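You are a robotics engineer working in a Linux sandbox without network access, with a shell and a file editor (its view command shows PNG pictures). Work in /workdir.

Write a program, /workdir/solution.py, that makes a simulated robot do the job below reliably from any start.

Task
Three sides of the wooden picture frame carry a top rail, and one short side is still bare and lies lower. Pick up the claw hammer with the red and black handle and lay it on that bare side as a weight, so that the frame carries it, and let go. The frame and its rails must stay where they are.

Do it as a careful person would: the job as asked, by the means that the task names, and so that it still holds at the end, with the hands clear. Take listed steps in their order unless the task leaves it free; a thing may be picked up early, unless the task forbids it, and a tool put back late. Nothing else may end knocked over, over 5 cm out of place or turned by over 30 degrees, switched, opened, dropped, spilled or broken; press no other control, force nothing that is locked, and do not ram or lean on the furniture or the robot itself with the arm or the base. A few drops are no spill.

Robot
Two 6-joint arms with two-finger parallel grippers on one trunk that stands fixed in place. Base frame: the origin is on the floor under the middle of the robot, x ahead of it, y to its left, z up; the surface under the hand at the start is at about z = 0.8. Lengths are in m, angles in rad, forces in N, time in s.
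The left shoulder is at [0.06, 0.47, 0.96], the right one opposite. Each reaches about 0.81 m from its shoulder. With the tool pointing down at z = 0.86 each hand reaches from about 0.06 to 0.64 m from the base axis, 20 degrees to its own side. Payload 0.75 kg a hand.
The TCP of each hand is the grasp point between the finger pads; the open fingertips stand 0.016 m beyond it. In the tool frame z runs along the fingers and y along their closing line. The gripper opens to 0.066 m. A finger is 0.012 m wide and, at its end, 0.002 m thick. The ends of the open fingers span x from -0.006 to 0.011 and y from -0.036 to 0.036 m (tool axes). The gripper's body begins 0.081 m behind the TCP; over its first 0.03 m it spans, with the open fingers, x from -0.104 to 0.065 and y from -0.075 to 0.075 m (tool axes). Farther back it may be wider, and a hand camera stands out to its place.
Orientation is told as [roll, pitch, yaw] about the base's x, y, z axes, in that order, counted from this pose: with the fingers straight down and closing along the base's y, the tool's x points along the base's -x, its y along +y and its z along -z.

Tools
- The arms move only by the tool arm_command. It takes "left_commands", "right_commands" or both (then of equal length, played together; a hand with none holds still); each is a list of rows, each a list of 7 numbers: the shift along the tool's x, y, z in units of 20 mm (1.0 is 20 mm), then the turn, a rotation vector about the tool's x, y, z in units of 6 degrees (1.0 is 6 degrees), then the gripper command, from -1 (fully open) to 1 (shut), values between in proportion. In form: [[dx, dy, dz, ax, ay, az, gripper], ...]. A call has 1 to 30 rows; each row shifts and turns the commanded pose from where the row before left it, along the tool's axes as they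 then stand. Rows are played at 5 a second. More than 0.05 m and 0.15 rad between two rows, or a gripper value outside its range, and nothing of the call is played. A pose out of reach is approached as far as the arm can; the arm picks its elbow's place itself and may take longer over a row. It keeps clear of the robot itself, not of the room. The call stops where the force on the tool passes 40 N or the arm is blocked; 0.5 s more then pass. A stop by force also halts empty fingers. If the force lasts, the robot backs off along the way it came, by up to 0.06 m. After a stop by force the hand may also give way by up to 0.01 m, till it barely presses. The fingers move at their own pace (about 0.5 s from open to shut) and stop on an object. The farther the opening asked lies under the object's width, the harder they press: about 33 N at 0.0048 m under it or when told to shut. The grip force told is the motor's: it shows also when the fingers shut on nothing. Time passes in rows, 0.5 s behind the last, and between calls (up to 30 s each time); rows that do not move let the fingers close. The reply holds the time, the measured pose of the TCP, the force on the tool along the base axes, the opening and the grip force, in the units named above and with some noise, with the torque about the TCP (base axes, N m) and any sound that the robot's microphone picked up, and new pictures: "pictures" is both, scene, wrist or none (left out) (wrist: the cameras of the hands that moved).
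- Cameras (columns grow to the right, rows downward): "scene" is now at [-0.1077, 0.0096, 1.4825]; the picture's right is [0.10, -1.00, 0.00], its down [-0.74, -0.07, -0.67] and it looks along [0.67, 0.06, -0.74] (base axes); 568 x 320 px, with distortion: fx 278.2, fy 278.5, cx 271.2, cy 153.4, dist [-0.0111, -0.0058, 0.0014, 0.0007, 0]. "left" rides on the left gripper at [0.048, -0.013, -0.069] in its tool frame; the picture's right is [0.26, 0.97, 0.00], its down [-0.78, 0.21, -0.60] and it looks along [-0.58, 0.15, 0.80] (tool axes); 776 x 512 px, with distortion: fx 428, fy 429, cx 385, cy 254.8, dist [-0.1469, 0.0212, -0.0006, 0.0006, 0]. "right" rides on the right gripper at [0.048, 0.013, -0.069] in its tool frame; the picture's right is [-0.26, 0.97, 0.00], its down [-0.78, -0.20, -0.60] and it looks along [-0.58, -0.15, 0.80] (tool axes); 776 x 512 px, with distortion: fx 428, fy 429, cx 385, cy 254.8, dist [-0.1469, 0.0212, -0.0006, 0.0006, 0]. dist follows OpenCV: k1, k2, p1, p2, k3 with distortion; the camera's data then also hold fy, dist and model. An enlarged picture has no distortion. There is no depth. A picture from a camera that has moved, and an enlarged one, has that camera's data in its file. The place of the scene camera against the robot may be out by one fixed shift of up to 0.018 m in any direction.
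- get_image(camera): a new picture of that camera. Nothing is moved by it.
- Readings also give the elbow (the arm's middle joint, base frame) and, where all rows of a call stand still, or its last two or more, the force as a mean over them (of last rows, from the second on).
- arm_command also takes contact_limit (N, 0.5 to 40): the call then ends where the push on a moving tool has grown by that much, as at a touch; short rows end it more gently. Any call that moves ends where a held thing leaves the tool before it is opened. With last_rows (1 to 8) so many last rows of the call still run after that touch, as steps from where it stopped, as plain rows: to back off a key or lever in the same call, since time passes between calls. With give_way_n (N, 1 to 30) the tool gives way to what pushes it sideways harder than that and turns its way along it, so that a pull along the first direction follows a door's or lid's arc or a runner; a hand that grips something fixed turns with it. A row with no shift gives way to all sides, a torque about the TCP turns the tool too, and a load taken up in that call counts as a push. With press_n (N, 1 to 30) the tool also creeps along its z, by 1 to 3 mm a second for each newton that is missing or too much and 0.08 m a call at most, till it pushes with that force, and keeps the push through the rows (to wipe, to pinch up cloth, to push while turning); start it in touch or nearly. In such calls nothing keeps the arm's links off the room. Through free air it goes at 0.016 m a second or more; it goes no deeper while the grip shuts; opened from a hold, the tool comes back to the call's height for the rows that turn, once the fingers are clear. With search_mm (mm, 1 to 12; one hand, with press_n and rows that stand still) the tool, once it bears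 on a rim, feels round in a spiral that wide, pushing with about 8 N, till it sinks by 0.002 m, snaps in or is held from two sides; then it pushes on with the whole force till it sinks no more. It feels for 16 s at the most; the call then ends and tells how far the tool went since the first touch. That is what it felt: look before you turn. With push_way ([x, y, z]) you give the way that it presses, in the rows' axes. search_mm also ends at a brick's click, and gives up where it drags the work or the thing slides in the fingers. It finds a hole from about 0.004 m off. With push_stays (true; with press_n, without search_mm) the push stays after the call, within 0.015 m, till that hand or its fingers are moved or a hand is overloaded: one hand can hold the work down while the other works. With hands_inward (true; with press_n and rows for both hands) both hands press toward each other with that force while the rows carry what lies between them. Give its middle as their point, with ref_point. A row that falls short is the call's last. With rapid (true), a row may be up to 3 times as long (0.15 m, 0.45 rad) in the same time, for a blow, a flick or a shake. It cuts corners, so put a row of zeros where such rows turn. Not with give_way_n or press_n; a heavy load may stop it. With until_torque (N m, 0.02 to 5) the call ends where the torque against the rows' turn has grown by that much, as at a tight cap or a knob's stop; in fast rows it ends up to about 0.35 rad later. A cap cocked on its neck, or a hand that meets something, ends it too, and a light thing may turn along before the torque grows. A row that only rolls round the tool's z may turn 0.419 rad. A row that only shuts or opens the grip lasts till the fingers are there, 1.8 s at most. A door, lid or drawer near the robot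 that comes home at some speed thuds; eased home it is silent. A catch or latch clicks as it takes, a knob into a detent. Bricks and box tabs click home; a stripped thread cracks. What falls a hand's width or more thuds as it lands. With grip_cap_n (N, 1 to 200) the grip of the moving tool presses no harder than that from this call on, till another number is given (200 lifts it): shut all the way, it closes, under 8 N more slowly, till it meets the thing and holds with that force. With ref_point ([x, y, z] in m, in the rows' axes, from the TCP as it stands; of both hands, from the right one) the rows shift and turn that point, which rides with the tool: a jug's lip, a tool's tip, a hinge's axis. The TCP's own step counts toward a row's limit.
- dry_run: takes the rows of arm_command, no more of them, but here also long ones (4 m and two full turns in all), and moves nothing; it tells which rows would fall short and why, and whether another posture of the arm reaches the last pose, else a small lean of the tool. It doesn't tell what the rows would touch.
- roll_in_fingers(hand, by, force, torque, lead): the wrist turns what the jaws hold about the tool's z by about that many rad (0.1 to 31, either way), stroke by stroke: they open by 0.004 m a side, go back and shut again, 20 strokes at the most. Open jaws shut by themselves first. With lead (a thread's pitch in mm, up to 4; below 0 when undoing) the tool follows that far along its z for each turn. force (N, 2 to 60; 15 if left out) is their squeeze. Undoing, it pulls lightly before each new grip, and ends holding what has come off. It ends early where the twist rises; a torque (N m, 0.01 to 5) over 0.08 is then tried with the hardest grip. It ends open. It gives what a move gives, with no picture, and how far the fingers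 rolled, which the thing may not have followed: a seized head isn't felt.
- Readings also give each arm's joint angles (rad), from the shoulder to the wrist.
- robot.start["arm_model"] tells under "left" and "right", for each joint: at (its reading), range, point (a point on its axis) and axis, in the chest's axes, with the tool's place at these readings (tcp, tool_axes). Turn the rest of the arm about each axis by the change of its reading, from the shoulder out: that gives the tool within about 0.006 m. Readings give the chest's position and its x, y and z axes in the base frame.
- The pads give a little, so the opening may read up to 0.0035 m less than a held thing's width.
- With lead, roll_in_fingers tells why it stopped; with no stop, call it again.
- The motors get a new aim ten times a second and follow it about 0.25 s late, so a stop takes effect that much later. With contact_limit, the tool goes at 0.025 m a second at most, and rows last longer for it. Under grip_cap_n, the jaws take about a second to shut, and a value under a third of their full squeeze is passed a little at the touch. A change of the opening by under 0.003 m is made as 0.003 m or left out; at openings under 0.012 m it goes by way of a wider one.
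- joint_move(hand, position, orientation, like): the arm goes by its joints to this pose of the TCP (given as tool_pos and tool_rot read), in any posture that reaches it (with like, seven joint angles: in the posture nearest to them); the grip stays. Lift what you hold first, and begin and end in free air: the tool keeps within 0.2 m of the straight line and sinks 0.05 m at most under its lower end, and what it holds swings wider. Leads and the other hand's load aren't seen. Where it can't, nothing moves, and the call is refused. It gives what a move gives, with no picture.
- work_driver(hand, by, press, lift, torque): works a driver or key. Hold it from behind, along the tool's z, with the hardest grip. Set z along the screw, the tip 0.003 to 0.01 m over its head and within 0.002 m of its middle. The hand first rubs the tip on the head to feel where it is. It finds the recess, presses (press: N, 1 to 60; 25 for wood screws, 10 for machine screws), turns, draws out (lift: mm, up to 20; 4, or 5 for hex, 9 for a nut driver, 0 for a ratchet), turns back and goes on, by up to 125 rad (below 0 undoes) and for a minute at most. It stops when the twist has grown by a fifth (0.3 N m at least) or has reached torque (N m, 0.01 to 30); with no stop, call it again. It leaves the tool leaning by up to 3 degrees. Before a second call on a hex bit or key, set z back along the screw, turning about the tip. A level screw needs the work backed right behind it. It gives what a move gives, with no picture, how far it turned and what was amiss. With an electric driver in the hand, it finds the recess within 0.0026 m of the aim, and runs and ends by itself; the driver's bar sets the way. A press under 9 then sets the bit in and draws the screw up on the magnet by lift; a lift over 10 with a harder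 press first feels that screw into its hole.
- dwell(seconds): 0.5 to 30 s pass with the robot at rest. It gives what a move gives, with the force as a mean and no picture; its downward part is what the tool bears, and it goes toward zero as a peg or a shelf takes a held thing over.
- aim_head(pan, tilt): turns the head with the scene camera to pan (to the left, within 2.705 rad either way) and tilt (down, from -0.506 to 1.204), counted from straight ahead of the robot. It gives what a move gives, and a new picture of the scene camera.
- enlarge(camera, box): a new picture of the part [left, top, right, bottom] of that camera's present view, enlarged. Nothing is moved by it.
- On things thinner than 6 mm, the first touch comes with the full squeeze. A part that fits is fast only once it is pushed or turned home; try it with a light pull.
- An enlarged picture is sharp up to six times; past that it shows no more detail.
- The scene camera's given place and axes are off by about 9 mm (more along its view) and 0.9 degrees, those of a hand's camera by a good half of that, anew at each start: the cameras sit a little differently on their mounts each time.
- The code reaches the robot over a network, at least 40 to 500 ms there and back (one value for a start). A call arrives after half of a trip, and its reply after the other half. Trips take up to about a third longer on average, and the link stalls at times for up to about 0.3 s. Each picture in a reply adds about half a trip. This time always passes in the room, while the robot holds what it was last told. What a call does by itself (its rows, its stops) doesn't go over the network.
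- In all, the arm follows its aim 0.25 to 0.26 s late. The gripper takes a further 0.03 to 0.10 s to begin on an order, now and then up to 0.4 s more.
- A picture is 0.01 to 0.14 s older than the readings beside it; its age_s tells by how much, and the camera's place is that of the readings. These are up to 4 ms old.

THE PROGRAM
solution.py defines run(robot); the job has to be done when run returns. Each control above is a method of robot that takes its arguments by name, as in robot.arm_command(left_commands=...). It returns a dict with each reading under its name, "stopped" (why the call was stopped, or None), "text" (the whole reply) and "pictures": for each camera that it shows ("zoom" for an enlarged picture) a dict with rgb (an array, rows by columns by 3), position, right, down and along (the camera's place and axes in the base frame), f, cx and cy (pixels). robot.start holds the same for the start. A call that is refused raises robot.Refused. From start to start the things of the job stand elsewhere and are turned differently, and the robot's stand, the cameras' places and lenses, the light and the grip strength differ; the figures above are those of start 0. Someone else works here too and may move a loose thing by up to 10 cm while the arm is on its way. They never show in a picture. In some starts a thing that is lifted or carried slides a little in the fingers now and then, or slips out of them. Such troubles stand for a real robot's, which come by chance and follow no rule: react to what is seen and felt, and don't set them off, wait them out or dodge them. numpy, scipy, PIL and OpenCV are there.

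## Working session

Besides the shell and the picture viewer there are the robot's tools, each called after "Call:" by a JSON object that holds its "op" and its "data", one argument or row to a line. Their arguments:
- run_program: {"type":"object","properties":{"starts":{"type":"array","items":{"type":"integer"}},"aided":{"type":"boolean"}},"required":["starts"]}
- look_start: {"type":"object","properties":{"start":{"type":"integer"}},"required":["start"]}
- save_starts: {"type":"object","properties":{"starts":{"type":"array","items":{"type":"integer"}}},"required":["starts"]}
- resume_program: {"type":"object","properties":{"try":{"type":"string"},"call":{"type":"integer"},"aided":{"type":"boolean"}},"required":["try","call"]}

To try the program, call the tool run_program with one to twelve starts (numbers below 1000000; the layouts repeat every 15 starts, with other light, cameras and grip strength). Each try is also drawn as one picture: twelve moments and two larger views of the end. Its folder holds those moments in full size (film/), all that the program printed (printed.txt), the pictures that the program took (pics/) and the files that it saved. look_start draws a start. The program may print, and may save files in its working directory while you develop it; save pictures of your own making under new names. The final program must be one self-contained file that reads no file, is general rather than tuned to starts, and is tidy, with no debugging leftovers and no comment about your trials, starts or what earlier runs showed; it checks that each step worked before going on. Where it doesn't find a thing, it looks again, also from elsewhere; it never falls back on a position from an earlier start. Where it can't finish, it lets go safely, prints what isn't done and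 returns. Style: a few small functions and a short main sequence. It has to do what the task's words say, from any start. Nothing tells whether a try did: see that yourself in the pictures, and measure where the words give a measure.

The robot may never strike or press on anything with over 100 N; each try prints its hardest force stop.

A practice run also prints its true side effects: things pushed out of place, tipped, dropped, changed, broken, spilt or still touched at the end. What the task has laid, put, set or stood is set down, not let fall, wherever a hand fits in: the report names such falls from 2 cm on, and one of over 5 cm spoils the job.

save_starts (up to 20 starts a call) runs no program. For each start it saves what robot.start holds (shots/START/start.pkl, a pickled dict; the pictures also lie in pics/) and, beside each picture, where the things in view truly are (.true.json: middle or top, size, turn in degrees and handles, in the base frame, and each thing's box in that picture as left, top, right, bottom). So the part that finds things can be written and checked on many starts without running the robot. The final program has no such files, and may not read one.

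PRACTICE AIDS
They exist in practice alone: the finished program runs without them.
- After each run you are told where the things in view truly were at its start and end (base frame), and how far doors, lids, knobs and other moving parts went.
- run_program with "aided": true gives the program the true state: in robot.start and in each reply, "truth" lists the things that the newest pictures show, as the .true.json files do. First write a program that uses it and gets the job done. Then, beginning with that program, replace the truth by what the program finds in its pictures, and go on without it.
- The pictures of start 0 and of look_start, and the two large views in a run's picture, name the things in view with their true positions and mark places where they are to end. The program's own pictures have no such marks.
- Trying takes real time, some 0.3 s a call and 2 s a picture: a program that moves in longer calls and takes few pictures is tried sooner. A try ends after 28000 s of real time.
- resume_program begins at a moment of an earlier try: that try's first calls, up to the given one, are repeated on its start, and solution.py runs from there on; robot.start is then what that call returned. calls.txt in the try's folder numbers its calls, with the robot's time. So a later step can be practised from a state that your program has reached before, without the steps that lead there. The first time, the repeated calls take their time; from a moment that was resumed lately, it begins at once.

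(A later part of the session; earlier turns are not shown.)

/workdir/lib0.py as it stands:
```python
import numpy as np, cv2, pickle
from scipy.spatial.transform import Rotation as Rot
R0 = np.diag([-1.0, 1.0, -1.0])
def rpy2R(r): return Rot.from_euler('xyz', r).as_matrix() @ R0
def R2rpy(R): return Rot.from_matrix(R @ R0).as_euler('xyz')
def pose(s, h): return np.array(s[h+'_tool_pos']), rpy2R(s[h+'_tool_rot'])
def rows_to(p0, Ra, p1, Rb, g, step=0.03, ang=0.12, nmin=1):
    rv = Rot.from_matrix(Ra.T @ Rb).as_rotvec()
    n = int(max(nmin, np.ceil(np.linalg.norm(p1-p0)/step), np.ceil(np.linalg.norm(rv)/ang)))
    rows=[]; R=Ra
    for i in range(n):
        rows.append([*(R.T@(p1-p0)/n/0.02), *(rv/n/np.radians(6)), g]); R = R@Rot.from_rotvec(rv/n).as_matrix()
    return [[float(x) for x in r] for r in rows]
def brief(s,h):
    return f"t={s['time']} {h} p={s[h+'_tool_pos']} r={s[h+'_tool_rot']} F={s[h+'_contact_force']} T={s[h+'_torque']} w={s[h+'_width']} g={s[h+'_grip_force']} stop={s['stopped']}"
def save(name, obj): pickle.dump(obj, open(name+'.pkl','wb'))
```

Call:
{"op": "run_program", "data": {
  "starts": [0],
  "aided": true
}}

```text
start 0: the program ran to its end; ended at 27 s after 15 calls; force stops 0; side effects: none; picture: runs/002_start0/film.png
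truly, at the start (base frame, m): claw hammer middle [0.38, -0.235, 0.813], turned -144.0 degrees; frame front side top [0.321, 0.216, 0.813], turned -92.0 degrees; long mitred rail middle [0.563, 0.015, 0.819], turned -2.0 degrees; picture frame middle [0.576, 0.205, 0.806], turned -90.0 degrees; long mitred rail middle [0.588, 0.393, 0.819], turned 177.0 degrees
truly, at the end (base frame, m): claw hammer middle [0.38, -0.235, 0.813], turned -144.0 degrees; frame front side top [0.321, 0.216, 0.813], turned -92.0 degrees; long mitred rail middle [0.563, 0.015, 0.819], turned -2.0 degrees; picture frame middle [0.576, 0.205, 0.806], turned -90.0 degrees; pliers middle [0.334, -0.57, 0.808], turned -52.0 degrees; front paper clamp middle [0.631, -0.46, 0.819], turned to -0.0 degrees (shut 0.0, open 70.0); sheet sander switch middle [0.581, -0.563, 0.969], slid to 0.0 (shut 0.0, open 0.01); sheet sander middle [0.575, -0.57, 0.883], turned 52.0 degrees; rear paper clamp middle [0.519, -0.603, 0.819], turned to -0.0 degrees (shut 0.0, open 70.0); long mitred rail middle [0.588, 0.393, 0.819], turned 177.0 degrees
truly, parts that move: sheet sander switch slides from 0 (shut) to 10 (open) mm: 0 at the start, 0 to 0 on the way, 0 at the end; rear paper clamp turns from 0 (shut) to 70 (open) degrees: -0 at the start, -0 to -0 on the way, -0 at the end; front paper clamp turns from 0 (shut) to 70 (open) degrees: -0 at the start, -0 to -0 on the way, -0 at the end
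0] [0, -0.6, 0] t=18.1 right p=[0.3588, -0.2257, 1.0036] r=[-0.014, -0.604, 0.002] F=[-7.4, -9.6, -2.6] T=[-0.22, 0.24, -0.19] w=0.066 g=0.1 stop=None
aim [0.32, 0.22, 1.08] [0, 0.6, 0] t=21.7 left p=[0.3199, 0.2239, 1.0774] r=[0.005, 0.599, 0.007] F=[-15.5, 10.0, -9.0] T=[-0.14, -0.35, 0.09] w=0.066 g=0.0 stop=None
aim [0.32, 0.12, 1.05] [-0.9, 0.0, 1.57] t=26.5 left p=[0.3184, 0.1238, 1.052] r=[-0.841, -0.018, 1.494] F=[-2.4, 13.9, -3.8] T=[-0.29, 0.13, -0.28] w=0.066 g=0.1 stop=None
{'stopped': None, 'text': 'right hand would fall short: row 4, 5 (row 4: the arm would meet the other arm; short by 0.064 m and 0.227 rad; no clear posture reaches the last pose from here)', 'right hand would fall short': 'row 4, 5 (row 4: the arm would meet the other arm; short by 0.064 m and 0.227 rad; no clear posture reaches the last pose from here)', 'truth': [{'name': 'claw hammer', 'centre': [0.38, -0.235, 0.813], 'size': [0.326, 0.132, 0.028], 'yaw': -144.0, 'tilt': 0, 'foot_top_z': [0.798, 0.828]}, {'name': 'frame front side', 'top': [0.321, 0.216, 0.813], 'size': [0.452, 0.08], 'yaw': -92.0}, {'name': 'long mitred rail', 'centre': [0.563, 0.015, 0.819], 'size': [0.582, 0.072, 0.013], 'yaw': -2.0, 'tilt': 0, 'foot_top_z': [0.813, 0.826]}, {'name': 'picture frame', 'centre': [0.576, 0.205, 0.806], 'size': [0.476, 0.6, 0.013], 'yaw': -90.0, 'tilt': 0, 'foot_top_z': [0.8, 0.813]}, {'name': 'pliers', 'centre': [0.334, -0.57, 0.808], 'size': [0.173, 0.04, 0.016], 'yaw': -52.0, 'tilt': 1, 'foot_top_z': [0.798, 0.817], 'handles': [[0.316, -0.534, 0.807]]}, {'name': 'front paper clamp', 'centre': [0.631, -0.46, 0.819], 'handles': [[0.578, -0.463, 0.823]], 'moves': 'turns', 'axis': [-0.79, 0.62, 0.0], 'pivot': [0.655, -0.468, 0.818], 'now': -0.0, 'shut_open': [0.0, 70.0]}, {'name': 'sheet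 sander switch', 'centre': [0.581, -0.563, 0.969], 'handles': [[0.581, -0.563, 0.972]], 'moves': 'slides', 'axis': [0.62, 0.79, 0.0], 'now': 0.0, 'shut_open': [0.0, 0.01]}, {'name': 'sheet sander', 'centre': [0.575, -0.57, 0.883], 'size': [0.275, 0.112, 0.166], 'yaw': 52.0, 'tilt': 0, 'foot_top_z': [0.8, 0.966]}, {'name': 'rear paper clamp', 'centre': [0.519, -0.603, 0.819], 'handles': [[0.509, -0.551, 0.823]], 'moves': 'turns', 'axis': [0.79, -0.62, 0.0], 'pivot': [0.533, -0.624, 0.818], 'now': -0.0, 'shut_open': [0.0, 70.0]}, {'name': 'long mitred rail', 'centre': [0.588, 0.393, 0.819], 'size': [0.582, 0.072, 0.013], 'yaw': 177.0, 'tilt': 0, 'foot_top_z': [0.813, 0.826]}], 'pictures': {}}
```

```bash
cd /workdir; ls runs/002_start0 runs/002_start0/pics runs/002_start0/film; cat runs/002_start0/calls.txt; cut -c1-420 runs/002_start0/printed.txt | grep -v "^\[{" | head -70; ls
```

```text
runs/002_start0:
calls.txt
film
film.png
log.pkl
pics
printed.txt
solution.py

runs/002_start0/film:
00_0s.png
01_5s.png
02_5s.png
03_11s.png
04_12s.png
05_12s.png
06_18s.png
07_18s.png
08_22s.png
09_26s.png
10_26s.png
11_27s.png

runs/002_start0/pics:
000_left.json
000_left.png
000_right.json
000_right.png
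000_scene.json
000_scene.png
008_scene.json
008_scene.png
009_zoom.json
009_zoom.png
010_zoom.json
010_zoom.png
011_zoom.json
011_zoom.png
012_zoom.json
012_zoom.png
013_zoom.json
013_zoom.png
014_right.json
014_right.png
014_scene.json
014_scene.png
015_left.json
015_left.png
015_scene.json
015_scene.png
016_left.json
016_left.png
016_scene.json
016_scene.png
1 3.9 s arm_command
2 5.2 s arm_command
3 6.4 s arm_command
4 7.7 s arm_command
5 10.9 s arm_command
6 12.3 s aim_head
7 12.8 s enlarge
8 13.4 s enlarge
9 13.9 s enlarge
10 14.4 s enlarge
11 14.9 s enlarge
12 18.1 s arm_command
13 21.7 s arm_command
14 26.5 s arm_command
15 27.2 s dry_run
aim [0.3, 0.55, 1.08] [0, 0, 0] t=3.9 left p=[0.2983, 0.5499, 1.0746] r=[-0.018, -0.002, -0.002] F=[-8.8, -3.2, -8.3] T=[0.19, -0.31, 0.04] w=0.066 g=0.0 stop=None
time: 3.9
left_tool_pos: [0.2983, 0.5499, 1.0746]
left_tool_rot: [-0.018, -0.002, -0.002]
left_contact_force: [-8.8, -3.2, -8.3]
left_torque: [0.19, -0.31, 0.04]
left_width: 0.066
left_grip_force: 0.0
left_joint angles: [-0.337, -0.351, 0.0, 1.881, 0.017, 1.616, -0.339]
left_elbow: [0.0149, 0.4541, 1.2619]
right_tool_pos: [0.3154, -0.1612, 1.0649]
right_tool_rot: [-0.009, 0.005, 0.0]
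right_contact_force: [3.7, 3.6, 3.9]
right_torque: [-0.28, 0.22, 0.03]
right_width: 0.066
right_grip_force: 0.1
right_joint angles: [0.88, 0.148, 0.0, 1.367, -0.002, 1.637, 0.878]
right_elbow: [0.126, -0.3901, 1.2479]
left joints allow a turn about the tool's z of: [2.618, -3.316]
chest position: [-0.0001, -0.0002, 0.9598]
chest axes: [[1.0, 0.0, 0.0], [0.0, 1.0, 0.0], [0.0, 0.0, 1.0]]
head pan, tilt: [0.096, 0.833]
t=5.2 left p=[0.2982, 0.551, 1.0757] r=[-0.018, -0.003, 0.0] F=[-8.7, -4.4, -7.8] T=[0.24, -0.35, 0.05] w=0.066 g=0.1 stop=None
t=6.4 left p=[0.2984, 0.5511, 1.076] r=[-0.017, -0.003, 0.002] F=[-7.6, -3.4, -7.9] T=[0.21, -0.28, 0.06] w=0.066 g=0.0 stop=None
t=7.7 left p=[0.2986, 0.5512, 1.0762] r=[-0.017, -0.003, 0.002] F=[-6.7, -3.5, -6.9] T=[0.19, -0.29, 0.05] w=0.066 g=0.1 stop=None
aim [0.3, -0.5, 1.1] [0, 0, 0] t=10.9 right p=[0.3008, -0.4992, 1.0947] r=[0.013, 0.015, 0.002] F=[1.0, -0.1, -6.8] T=[-0.12, -0.35, -0.04] w=0.066 g=0.0 stop=None
time: 12.3
left_tool_pos: [0.2989, 0.5513, 1.0772]
left_tool_rot: [-0.017, -0.005, 0.002]
left_contact_force: [-4.4, -2.5, -3.9]
left_torque: [0.18, -0.24, 0.05]
left_width: 0.066
left_grip_force: 0.0
left_joint angles: [-0.344, -0.351, 0.0, 1.873, 0.019, 1.621, -0.342]
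left_elbow: [0.016, 0.4541, 1.262]
right_tool_pos: [0.3005, -0.5003, 1.0952]
right_tool_rot: [0.013, 0.015, 0.0]
right_contact_force: [2.9, 0.6, -4.8]
right_torque: [-0.15, -0.36, -0.03]
right_width: 0.066
right_grip_force: 0.1
right_joint angles: [-0.133, -0.367, 0.0, 1.827, 0.01, 1.7, -0.133]
right_elbow: [0.0079, -0.463, 1.2609]
chest position: [-0.0001, -0.0002, 0.9598]
chest axes: [[1.0, 0.0, 0.0], [0.0, 1.0, 0.0], [0.0, 0.0, 1.0]]
head pan, tilt: [0.0, 0.901]
ham {'position': array([-0.1124,  0.    ,  1.4758]), 'right': array([ 4.e-04, -1.e+00,  0.e+00]), 'down': array([-7.837e-01, -3.000e-04, -6.211e-01]), 'along': array([ 6.211e-01,  3.000e-04, -7.837e-01]), 'f': 973.7, 'cx': 7.5, 'cy': 131.6, 'age_s': 0.035, 'rgb': (319, 568, 3)} None ['stopped', 'text', '3.50 times; it has an f, cx and cy of its own', 'truth', 'pictures']
front {'position': array([-0.1124,  0.    ,  1.4758]), 'right': array([ 4.e-04, -1.e+00,  0.e+00]), 'down': array([-7.837e-01, -3.000e-04, -6.211e-01]), 'along': array([ 6.211e-01,  3.000e-04, -7.837e-01]), 'f': 630.4, 'cx': 458.1, 'cy': 103.8, 'age_s': 0.033, 'rgb': (319, 568, 3)} None 
frame {'position': array([-0.1124,  0.    ,  1.4758]), 'right': array([ 4.e-04, -1.e+00,  0.e+00]), 'down': array([-7.837e-01, -3.000e-04, -6.211e-01]), 'along': array([ 6.211e-01,  3.000e-04, -7.837e-01]), 'f': 572.1, 'cx': 421.8, 'cy': 214.7, 'age_s': 0.043, 'rgb': (319, 568, 3)} None 
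endR {'position': array([-0.1124,  0.    ,  1.4758]), 'right': array([ 4.e-04, -1.e+00,  0.e+00]), 'down': array([-7.837e-01, -3.000e-04, -6.211e-01]), 'along': array([ 6.211e-01,  3.000e-04, -7.837e-01]), 'f': 1409.7, 'cx': 356.0, 'cy': 32.4, 'age_s': 0.034, 'rgb': (319, 568, 3)} None 
endL {'position': array([-0.1124,  0.    ,  1.4758]), 'right': array([ 4.e-04, -1.e+00,  0.e+00]), 'down': array([-7.837e-01, -3.000e-04, -6.211e-01]), 'along': array([ 6.211e-01,  3.000e-04, -7.837e-01]), 'f': 1402.0, 'cx': 984.2, 'cy': 33.0, 'age_s': 0.044, 'rgb': (319, 568, 3)} None 
aim [0.36, -0.22, 1.0] [0, -0.6, 0] t=18.1 right p=[0.3588, -0.2257, 1.0036] r=[-0.014, -0.604, 0.002] F=[-7.4, -9.6, -2.6] T=[-0.22, 0.24, -0.19] w=0.066 g=0.1 stop=None
aim [0.32, 0.22, 1.08] [0, 0.6, 0] t=21.7 left p=[0.3199, 0.2239, 1.0774] r=[0.005, 0.599, 0.007] F=[-15.5, 10.0, -9.0] T=[-0.14, -0.35, 0.09] w=0.066 g=0.0 stop=None
aim [0.32, 0.12, 1.05] [-0.9, 0.0, 1.57] t=26.5 left p=[0.3184, 0.1238, 1.052] r=[-0.841, -0.018, 1.494] F=[-2.4, 13.9, -3.8] T=[-0.29, 0.13, -0.28] w=0.066 g=0.1 stop=None
{'stopped': None, 'text': 'right hand would fall short: row 4, 5 (row 4: the arm would meet the other arm; short by 0.064 m and 0.227 rad; no clear posture reaches the last pose from here)', 'right hand would fall short': 'row 4, 5 (row 4: the arm would meet the other arm; short by 0.064 m and 0.227 rad; no clear posture reaches the last pose from here)', 'truth': [{'name': 'claw hammer', 'centre': [0.38, -0.235, 0.8
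exp1.py
lib0.py
pics
runs
shots
solution.py
start0
tmp
```

View /workdir/runs/002_start0/film.png

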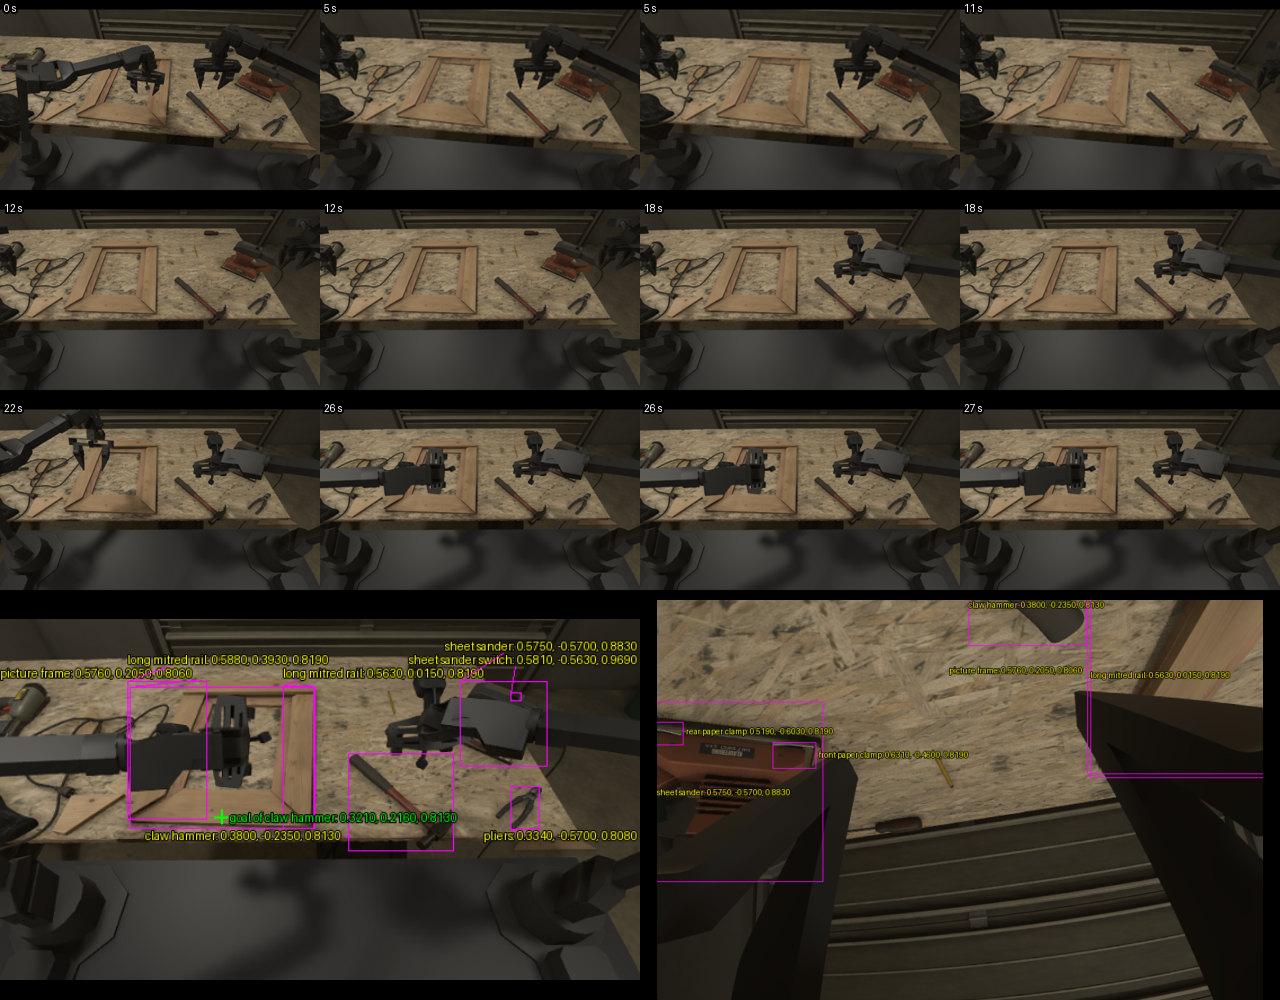

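```bash
cd /workdir; python3 -c "
import cv2,numpy as np
P='runs/002_start0/pics/'
a=[cv2.imread(P+n+'.png') for n in ['009_zoom','010_zoom','011_zoom','012_zoom','013_zoom','008_scene']]
a=[cv2.resize(x,(852,480),interpolation=cv2.INTER_CUBIC) for x in a]
im=np.vstack([np.hstack(a[0:2]),np.hstack([a[4],a[3]])])
cv2.imwrite('tmp/a.png',np.clip(im*1.3,0,255).astype(np.uint8))
"
```

```text
(no output)
```

View /workdir/tmp/a.png

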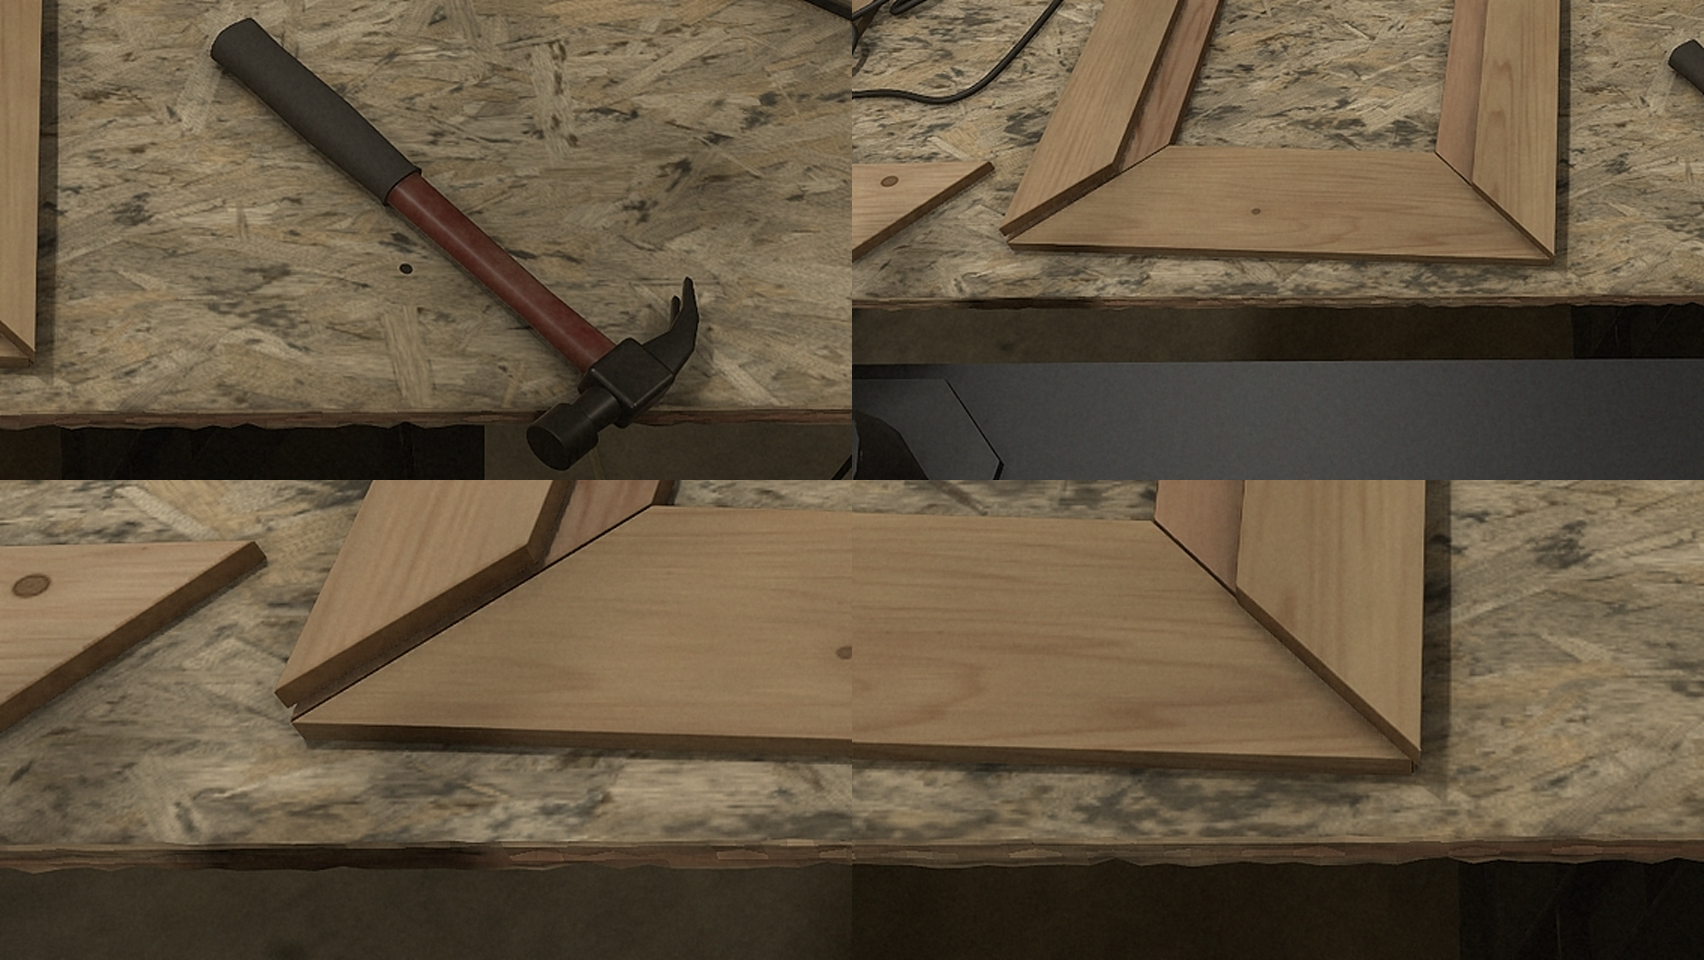

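View /workdir/runs/002_start0/pics/015_left.png

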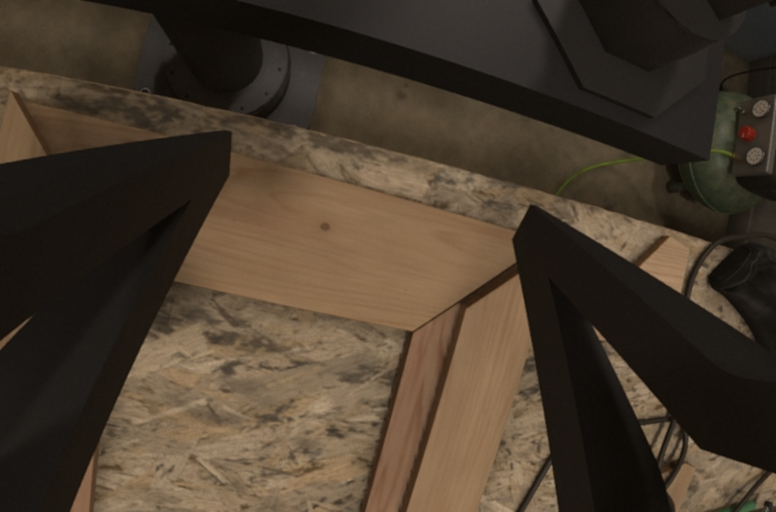

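```bash
cd /workdir; cat > viz.py <<'EOF'
import numpy as np, cv2, pickle, json
def project(c,P):
    d=np.asarray(P,float)-c['position']; z=d@c['along']
    x=(d@c['right'])/z; y=(d@c['down'])/z
    if 'dist' in c:
        k1,k2,p1,p2,k3=c['dist']; r2=x*x+y*y; k=1+k1*r2+k2*r2*r2+k3*r2**3
        x,y=x*k+2*p1*x*y+p2*(r2+2*x*x), y*k+p1*(r2+2*y*y)+2*p2*x*y
    return np.stack([c['cx']+c['f']*x,c['cy']+c.get('fy',c['f'])*y],-1)
def ortho(c,centre,yaw,half,res,z):
    a=np.arange(-half[0],half[0],res); b=np.arange(half[1],-half[1],-res)
    A,B=np.meshgrid(a,b); ca,sa=np.cos(yaw),np.sin(yaw)
    P=np.stack([centre[0]+A*ca-B*sa,centre[1]+A*sa+B*ca,np.full_like(A,z)],-1)
    u=project(c,P).astype(np.float32)
    return cv2.remap(c['rgb'],u[...,0],u[...,1],cv2.INTER_CUBIC)
def grid(im,half,res,step=0.02):
    im=im.copy()
    for a in np.arange(-1,1,step):
        x=int(round((a+half[0])/res)); y=int(round((half[1]-a)/res))
        col=(0,255,255) if abs(a)<1e-6 else (0,160,0)
        if 0<=x<im.shape[1]: im[::4,x]=col; cv2.putText(im,f'{a*1000:.0f}',(x+2,12),0,0.4,(255,255,0))
        if 0<=y<im.shape[0]: im[y,::4]=col; cv2.putText(im,f'{a*1000:.0f}',(2,y-2),0,0.4,(255,255,0))
    return im
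def loadpic(path):
    c=json.load(open(path+'.json')); c={k:(np.array(v) if isinstance(v,list) else v) for k,v in c.items()}
    c['rgb']=cv2.imread(path+'.png')[:,:,::-1].copy(); return c
EOF
python3 -c "
from viz import *
L=pickle.load(open('runs/002_start0/log.pkl','rb'))
h=(0.26,0.1)
a=grid(ortho(L['front']['pictures']['zoom'],(0.321,0.216),np.radians(-92),h,0.0003333,0.813),h,0.0003333)
b=grid(ortho(L['ham']['pictures']['zoom'],(0.38,-0.235),np.radians(-144),h,0.0003333,0.813),h,0.0003333)
cv2.imwrite('tmp/a.png',np.clip(np.vstack([a,b])[:,:,::-1]*1.3,0,255).astype(np.uint8))
"
```

```text
(no output)
```

View /workdir/tmp/a.png

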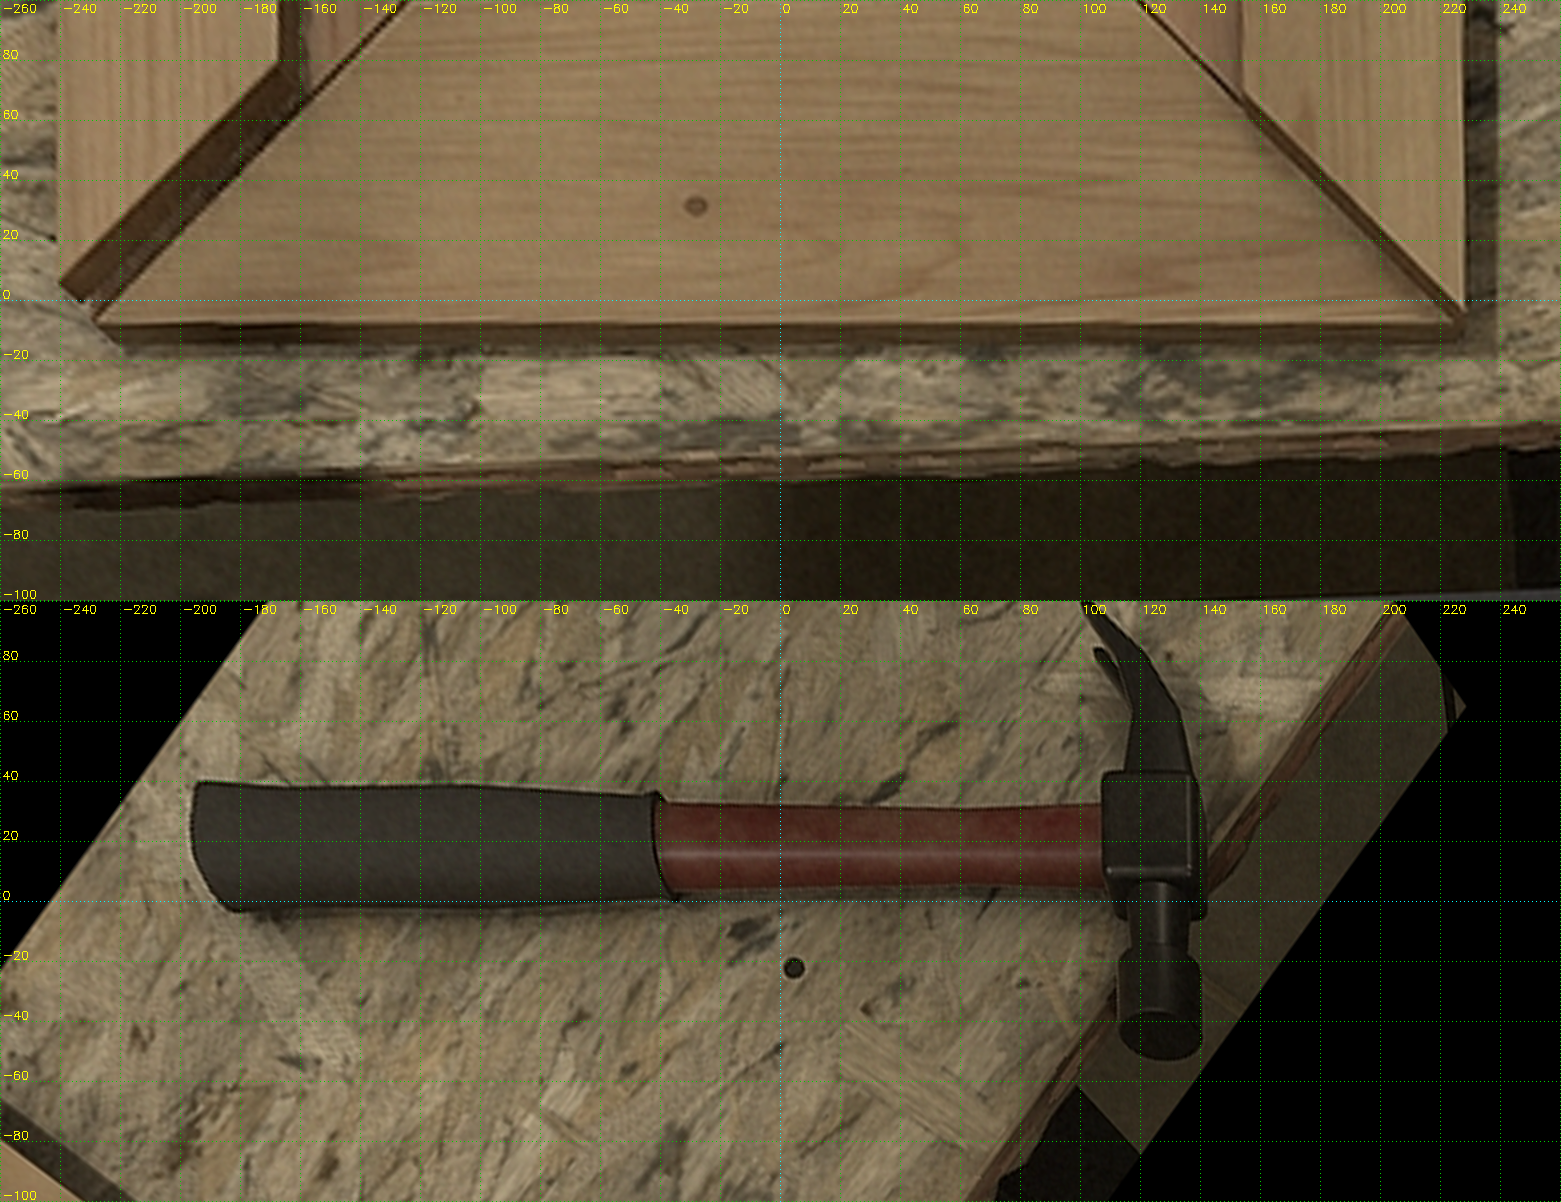

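```bash
cd /workdir; cat > exp2.py <<'EOF'
def grasp_R(psi, lean):
    a=np.array([np.cos(psi),np.sin(psi),0]); up=np.array([0,0,1.0])
    z=-up*np.cos(lean)-a*np.sin(lean); x=a*np.cos(lean)-up*np.sin(lean)
    return np.stack([x,np.cross(z,x),z],1)
def run(robot):
    s = robot.start
    log={}
    cmd={h:pose(s,h) for h in ('left','right')}
    def tr(s,name='claw hammer'):
        for t in s.get('truth',[]):
            if t['name']==name: return t
    def go(h,p,R,g=-1,step=0.03,ang=0.12,hold=0,**k):
        nonlocal s
        p=np.array(p,float)
        rows=rows_to(*cmd[h],p,R,g,step,ang)+[[0,0,0,0,0,0,g]]*hold
        while rows:
            s = robot.arm_command(**{h+'_commands':rows[:30]},**k); rows=rows[30:]
        cmd[h]=(p,R)
        pm,Rm=pose(s,h)
        t=tr(s)
        print('aim',p.round(4),'err mm',((pm-p)*1000).round(1),'rot deg',np.degrees(Rot.from_matrix(Rm@R.T).as_rotvec()).round(1),'F',s[h+'_contact_force'],'T',s[h+'_torque'],'w',s[h+'_width'],s[h+'_grip_force'],s['stopped'],'t',s['time'], (t['centre'],t['yaw'],t['tilt'],t['foot_top_z']) if t else None)
        if s['stopped']: cmd[h]=(pm,Rm)
        return s
    go('left',[0.30,0.55,1.08],R0)
    go('right',[0.30,-0.5,1.10],R0)
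    s=robot.aim_head(pan=0.0,tilt=0.9); log['scene']=s
    H=tr(s); B=tr(s,'frame front side')
    log['zooms']=[]
    for x0 in (110,220,330):
        for y0 in (70,140):
            log['zooms'].append(robot.enlarge(camera='scene',box=[x0,y0,x0+142,y0+80])['pictures']['zoom'])
    psi=np.radians(H['yaw']); a=np.array([np.cos(psi),np.sin(psi),0]); n=np.array([-a[1],a[0],0])
    G=np.array(H['centre'])+a*0.095-n*0.004
    lean=np.radians(LEAN)
    R=grasp_R(psi,lean)
    up=np.array([0,0,1.0])
    go('right',[G[0],G[1],1.05],R0)
    log['look0']=go('right',G+up*0.20,grasp_R(psi,-0.4),hold=2,pictures='both')
    log['look1']=go('right',G+up*0.10,grasp_R(psi,0),hold=2,pictures='both')
    log['look2']=go('right',G+up*0.05,R,hold=2,pictures='both')
    go('right',G+up*0.05,R,hold=2)
    for dz in (0.02,0.012,0.008,0.004,0.0,-0.004,-0.008,0.0):
        go('right',G+up*dz,R,hold=2)
    log['pre']=go('right',G+up*0.0,R,hold=1,pictures='both')
    log['shut']=go('right',G+up*0.0,R,g=1,hold=4,pictures='both')
    for dz in (0.01,0.02,0.04,0.07):
        log['lift%g'%dz]=go('right',G+up*dz,R,g=1,step=0.01,hold=2,pictures='both')
    psi2=np.radians(B['yaw']+9); a2=np.array([np.cos(psi2),np.sin(psi2),0])
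    P=np.array(B['top'])+up*0.014+a2*(0.095-0.025)
    R2=grasp_R(psi2,lean)
    log['mid']=go('right',(G+P)/2+up*0.07,R2,g=1,step=0.015,ang=0.06,hold=2,pictures='both')
    log['over']=go('right',P+up*0.07,R2,g=1,step=0.015,ang=0.06,hold=2,pictures='both')
    print(s['right_joint angles'])
    for dz in (0.05,0.03,0.02,0.015,0.01,0.005,0.0,-0.005):
        log['down%g'%dz]=go('right',P+up*dz,R2,g=1,step=0.005,hold=2,pictures='both')
    log['open']=go('right',P-up*0.005,R2,g=-0.5,hold=4,pictures='both')
    log['end']=go('right',P+up*0.1,R2,g=-0.5,step=0.01,hold=2,pictures='both')
    save('log',log)
LEAN=28
EOF
cat lib0.py exp2.py > solution.py
```

```text
(no output)
```

Call:
{"op": "run_program", "data": {
  "starts": [5],
  "aided": true
}}

```text
start 5: the program ran to its end; ended at 67 s after 40 calls; force stops 2, the hardest at 68 N; side effects: none; picture: runs/003_start5/film.png
truly, at the start (base frame, m): claw hammer middle [0.332, -0.246, 0.813], turned -93.0 degrees; frame front side top [0.321, 0.216, 0.813], turned -92.0 degrees; long mitred rail middle [0.563, 0.015, 0.819], turned -2.0 degrees; picture frame middle [0.576, 0.205, 0.806], turned -90.0 degrees; sheet sander switch middle [0.581, -0.563, 0.969], slid to 0.0 (shut 0.0, open 0.01); pliers middle [0.334, -0.57, 0.808], turned -52.0 degrees
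truly, at the end (base frame, m): claw hammer middle [0.324, 0.241, 0.826], turned -81.0 degrees; frame front side top [0.321, 0.216, 0.813], turned -92.0 degrees; picture frame middle [0.576, 0.205, 0.806], turned -90.0 degrees; knotty offcut middle [0.32, 0.555, 0.806], turned -89.0 degrees; long mitred rail middle [0.563, 0.015, 0.819], turned -2.0 degrees; belt sander plug middle [0.393, 0.657, 0.812], turned 162.0 degrees; long mitred rail middle [0.588, 0.393, 0.819], turned 177.0 degrees; belt sander cord middle [0.51, 0.731, 0.809]; black dust bag middle [0.316, 0.842, 0.819]; plain offcut middle [0.633, 0.702, 0.807], turned 176.0 degrees
truly, parts that move: sheet sander switch slides from 0 (shut) to 10 (open) mm: 0 at the start, 0 to 0 on the way, 0 at the end; rear paper clamp turns from 0 (shut) to 70 (open) degrees: -0 at the start, -0 to -0 on the way, -0 at the end; front paper clamp turns from 0 (shut) to 70 (open) degrees: -0 at the start, -0 to -0 on the way, -0 at the end
8.7] T [-0.04, -0.29, -0.2] w 0.0237 24.8 None t 38.6 ([0.319, -0.25, 0.86], -90.0, 1, [0.844, 0.877])
aim [ 0.3263 -0.0971  0.89  ] err mm [ 1.3 -7.9 -7.7] rot deg [-1.1  0.6 -0.3] F [-11.6, -13.1, -5.9] T [0.19, -0.24, -0.17] w 0.0237 25.1 None t 43.2 ([0.315, -0.01, 0.874], -81.0, 1, [0.859, 0.889])
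aim [0.3295 0.1465 0.897 ] err mm [  5.   -6.1 -18.7] rot deg [-2.1  0.6 -0.4] F [-9.3, -17.8, -3.7] T [0.3, -0.11, -0.05] w 0.0237 24.6 None t 47.9 ([0.323, 0.237, 0.87], -82.0, 1, [0.853, 0.887])
[1.07, 1.168, 0.0, 0.286, 0.274, 1.325, -0.63]
aim [0.3295 0.1465 0.877 ] err mm [  3.2 -10.2 -43.8] rot deg [-4.   1.5 -0.6] F [18.8, 32.6, -7.2] T [-0.42, 0.02, 0.03] w 0.0237 25.0 None t 50.0 ([0.321, 0.232, 0.826], -81.0, 1, [0.811, 0.841])
aim [0.3295 0.1465 0.857 ] err mm [  4.6  -7.  -24.1] rot deg [-2.2  1.  -0.7] F [14.6, 26.2, -0.9] T [-0.41, 0.18, 0.1] w 0.0237 25.0 None t 52.2 ([0.321, 0.235, 0.826], -81.0, 1, [0.811, 0.841])
aim [0.3295 0.1465 0.847 ] err mm [  5.2  -6.  -14.6] rot deg [-1.4  0.8 -0.7] F [14.6, 27.1, 4.1] T [-0.44, 0.14, 0.07] w 0.0237 25.0 None t 54.0 ([0.322, 0.236, 0.826], -81.0, 1, [0.811, 0.841])
aim [0.3295 0.1465 0.842 ] err mm [ 5.6 -5.2 -9.9] rot deg [-1.   0.5 -0.7] F [13.4, 24.0, 5.3] T [-0.45, 0.19, 0.11] w 0.0237 24.8 None t 55.5 ([0.322, 0.237, 0.826], -81.0, 1, [0.811, 0.841])
aim [0.3295 0.1465 0.837 ] err mm [ 5.7 -4.7 -5.2] rot deg [-0.7  0.4 -0.7] F [14.3, 23.0, 7.2] T [-0.43, 0.18, 0.13] w 0.0237 25.3 None t 57.1 ([0.322, 0.238, 0.826], -81.0, 1, [0.811, 0.841])
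aim [0.3295 0.1465 0.832 ] err mm [ 6.3 -3.7  0. ] rot deg [-0.3  0.3 -0.9] F [13.7, 22.0, 10.7] T [-0.51, 0.35, 0.19] w 0.0237 25.3 None t 58.8 ([0.323, 0.239, 0.826], -81.0, 1, [0.811, 0.841])
aim [0.3295 0.1465 0.827 ] err mm [ 6.9 -2.9  4.8] rot deg [ 0.   0.3 -1. ] F [2.3, 2.5, 11.3] T [-0.49, 0.47, 0.25] w 0.0237 25.1 None t 60.3 ([0.323, 0.24, 0.826], -81.0, 1, [0.811, 0.841])
aim [0.3295 0.1465 0.822 ] err mm [ 7.1 -1.5  9.8] rot deg [ 0.5  0.2 -0.9] F [5.4, 6.7, 14.2] T [-0.55, 0.47, 0.25] w 0.0237 25.1 None t 61.9 ([0.324, 0.241, 0.826], -81.0, 1, [0.811, 0.841])
aim [0.3295 0.1465 0.822 ] err mm [13.8 -1.9 10.9] rot deg [ 1.2 -0.5 -1.4] F [11.8, 14.2, 11.9] T [-0.39, 0.31, 0.13] w 0.0492 0.1 None t 63.8 ([0.324, 0.241, 0.826], -81.0, 1, [0.811, 0.841])
aim [0.3295 0.1465 0.927 ] err mm [  6.3  -5.6 -24.5] rot deg [-0.7  0.  -0.5] F [-5.4, -12.1, 0.9] T [0.3, -0.09, -0.02] w 0.0496 0.1 None t 66.6 ([0.324, 0.241, 0.826], -81.0, 1, [0.811, 0.841])
```

```bash
cd /workdir; head -22 runs/003_start5/printed.txt; ls runs/003_start5/pics | grep png | tr '\n' ' '
```

```text
aim [0.3  0.55 1.08] err mm [-2.5  0.8 -3.5] rot deg [-1.3 -0.3 -0. ] F [-8.5, -3.8, -9.1] T [0.2, -0.33, 0.07] w 0.0659 0.1 None t 4.2 ([0.332, -0.246, 0.813], -93.0, 1, [0.798, 0.828])
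aim [ 0.3 -0.5  1.1] err mm [ 5.6  0.2 -2.5] rot deg [0.4 0.2 0.1] F [13.7, -0.8, 7.4] T [-0.08, -0.26, -0.03] w 0.0659 0.0 None t 6.7 ([0.332, -0.246, 0.813], -93.0, 1, [0.798, 0.828])
aim [ 0.323  -0.3407  1.05  ] err mm [-3.3 -3.3  2.4] rot deg [0.1 0.  0.1] F [-11.5, -6.6, -6.5] T [-0.07, 0.34, 0.02] w 0.0659 0.1 None t 10.9 ([0.332, -0.246, 0.813], -93.0, 1, [0.798, 0.828])
aim [ 0.323  -0.3407  1.013 ] err mm [1.2 0.6 4.4] rot deg [ 0.7 -0.7 -0.2] F [1.8, 3.1, 6.4] T [-0.2, 0.21, -0.14] w 0.0659 0.0 None t 14.6 ([0.332, -0.246, 0.813], -93.0, 1, [0.798, 0.828])
aim [ 0.323  -0.3407  0.913 ] err mm [-0.5  1.7 -1.3] rot deg [-0.4  0.3 -0.1] F [12.4, 7.3, 0.3] T [-0.23, 0.27, 0.0] w 0.0659 0.0 None t 16.5 ([0.332, -0.246, 0.813], -93.0, 1, [0.798, 0.828])
aim [ 0.323  -0.3407  0.863 ] err mm [2.8 2.4 5.2] rot deg [ 0.4 -1.   0.5] F [2.2, 0.6, 7.8] T [0.03, 0.31, 0.19] w 0.0659 0.0 None t 18.7 ([0.332, -0.246, 0.813], -93.0, 1, [0.798, 0.828])
aim [ 0.323  -0.3407  0.863 ] err mm [2.5 2.3 4.8] rot deg [ 0.4 -1.   0.4] F [2.2, 1.1, 6.9] T [0.06, 0.26, 0.2] w 0.0659 0.1 None t 20.1 ([0.332, -0.246, 0.813], -93.0, 1, [0.798, 0.828])
aim [ 0.323  -0.3407  0.833 ] err mm [4.4 1.9 6.3] rot deg [ 0.4 -1.1  0.3] F [2.3, 0.9, 7.5] T [0.08, 0.31, 0.22] w 0.0659 0.1 None t 21.5 ([0.332, -0.246, 0.813], -93.0, 1, [0.798, 0.828])
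aim [ 0.323  -0.3407  0.825 ] err mm [5.5 2.3 6.5] rot deg [ 0.5 -1.1  0.1] F [3.4, -1.6, 7.3] T [0.12, 0.26, 0.18] w 0.0659 0.1 None t 22.7 ([0.332, -0.246, 0.813], -93.0, 1, [0.798, 0.828])
aim [ 0.323  -0.3407  0.821 ] err mm [4.2 2.7 5.7] rot deg [ 0.5 -1.   0.3] F [1.8, -0.8, 7.7] T [0.14, 0.26, 0.2] w 0.0659 0.2 None t 23.9 ([0.332, -0.246, 0.813], -93.0, 1, [0.798, 0.828])
aim [ 0.323  -0.3407  0.817 ] err mm [3.8 2.5 5.7] rot deg [ 0.5 -1.1  0.2] F [3.6, 0.5, 6.7] T [0.13, 0.26, 0.22] w 0.0659 0.2 None t 25.2 ([0.332, -0.246, 0.813], -93.0, 1, [0.798, 0.828])
aim [ 0.323  -0.3407  0.813 ] err mm [3.9 2.3 9.5] rot deg [ 0.8 -1.2  0.3] F [0.7, -5.4, 21.1] T [-0.04, 0.93, 0.5] w 0.0659 0.1 None t 26.4 ([0.332, -0.246, 0.813], -93.0, 1, [0.798, 0.828])
aim [ 0.323  -0.3407  0.809 ] err mm [ 4.1  2.1 13.5] rot deg [ 1.  -1.4  0.1] F [-6.9, -11.6, 35.4] T [-0.27, 1.46, 0.65] w 0.0659 0.1 None t 27.7 ([0.332, -0.246, 0.813], -93.0, 1, [0.798, 0.828])
aim [ 0.323  -0.3407  0.805 ] err mm [ 4.   1.7 17.4] rot deg [ 1.1 -1.  -0.6] F [-3.8, -0.9, -0.7] T [-0.15, -0.03, -0.13] w 0.0655 0.0 stopped in row 2 (right hand): the force on the tool passed its limit at 48 N (the readings are from after the stop); the commanded pose is now the measured one t 28.7 ([0.332, -0.246, 0.813], -93.0, 1, [0.798, 0.828])
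aim [ 0.323  -0.3407  0.813 ] err mm [4.3 1.8 9.4] rot deg [ 0.9 -1.1 -0.3] F [-6.7, -5.9, 22.3] T [0.12, 1.05, 0.28] w 0.0659 0.0 None t 29.9 ([0.332, -0.246, 0.813], -93.0, 1, [0.798, 0.828])
aim [ 0.323  -0.3407  0.813 ] err mm [4.3 1.8 9.4] rot deg [ 0.9 -1.1 -0.3] F [-6.3, -5.5, 21.8] T [0.01, 0.9, 0.19] w 0.0659 0.0 None t 30.9 ([0.332, -0.246, 0.813], -93.0, 1, [0.798, 0.828])
aim [ 0.323  -0.3407  0.813 ] err mm [-3.5  2.7  8.9] rot deg [ 0.8 -0.1  1.1] F [-5.5, 0.3, 2.4] T [0.02, 0.03, 0.07] w 0.057 0.2 stopped in row 1 (right hand): the force on the tool passed its limit at 68 N (the readings are from after the stop); the commanded pose is now the measured one t 31.9 ([0.315, -0.245, 0.813], -92.0, 1, [0.798, 0.828])
aim [ 0.323  -0.3407  0.823 ] err mm [-3.1  1.8 -1.2] rot deg [ 0.5  0.7 -0.3] F [-7.6, 2.0, 1.0] T [0.06, -0.2, -0.19] w 0.0237 25.0 None t 33.3 ([0.322, -0.246, 0.813], -91.0, 1, [0.798, 0.828])
aim [ 0.323  -0.3407  0.833 ] err mm [ -6.3  -2.4 -10.7] rot deg [-0.4  1.9 -0.2] F [2.8, 2.5, -17.9] T [-0.09, -0.28, -0.21] w 0.0237 24.8 None t 34.9 ([0.318, -0.25, 0.813], -90.0, 1, [0.798, 0.829])
aim [ 0.323  -0.3407  0.853 ] err mm [ -7.6  -2.8 -12.3] rot deg [-0.5  2.2 -0.2] F [-0.2, -0.4, -19.4] T [-0.1, -0.32, -0.19] w 0.0237 24.9 None t 36.6 ([0.317, -0.251, 0.831], -90.0, 1, [0.815, 0.847])
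aim [ 0.323  -0.3407  0.883 ] err mm [ -6.2  -2.4 -13.3] rot deg [-0.5  2.2 -0.3] F [1.5, 0.6, -18.7] T [-0.04, -0.29, -0.2] w 0.0237 24.8 None t 38.6 ([0.319, -0.25, 0.86], -90.0, 1, [0.844, 0.877])
aim [ 0.3263 -0.0971  0.89  ] err mm [ 1.3 -7.9 -7.7] rot deg [-1.1  0.6 -0.3] F [-11.6, -13.1, -5.9] T [0.19, -0.24, -0.17] w 0.0237 25.1 None t 43.2 ([0.315, -0.01, 0.874], -81.0, 1, [0.859, 0.889])
000_left.png 000_right.png 000_scene.png 004_scene.png 005_zoom.png 006_zoom.png 007_zoom.png 008_zoom.png 009_zoom.png 010_zoom.png 012_right.png 012_scene.png 013_right.png 013_scene.png 014_right.png 014_scene.png 026_right.png 026_scene.png 027_right.png 027_scene.png 028_right.png 028_scene.png 029_right.png 029_scene.png 030_right.png 030_scene.png 031_right.png 031_scene.png 032_right.png 032_scene.png 033_right.png 033_scene.png 034_right.png 034_scene.png 035_right.png 035_scene.png 036_right.png 036_scene.png 037_right.png 037_scene.png 038_right.png 038_scene.png 039_right.png 039_scene.png 040_right.png 040_scene.png 041_right.png 041_scene.png 042_right.png 042_scene.png 043_right.png 043_scene.png 
```

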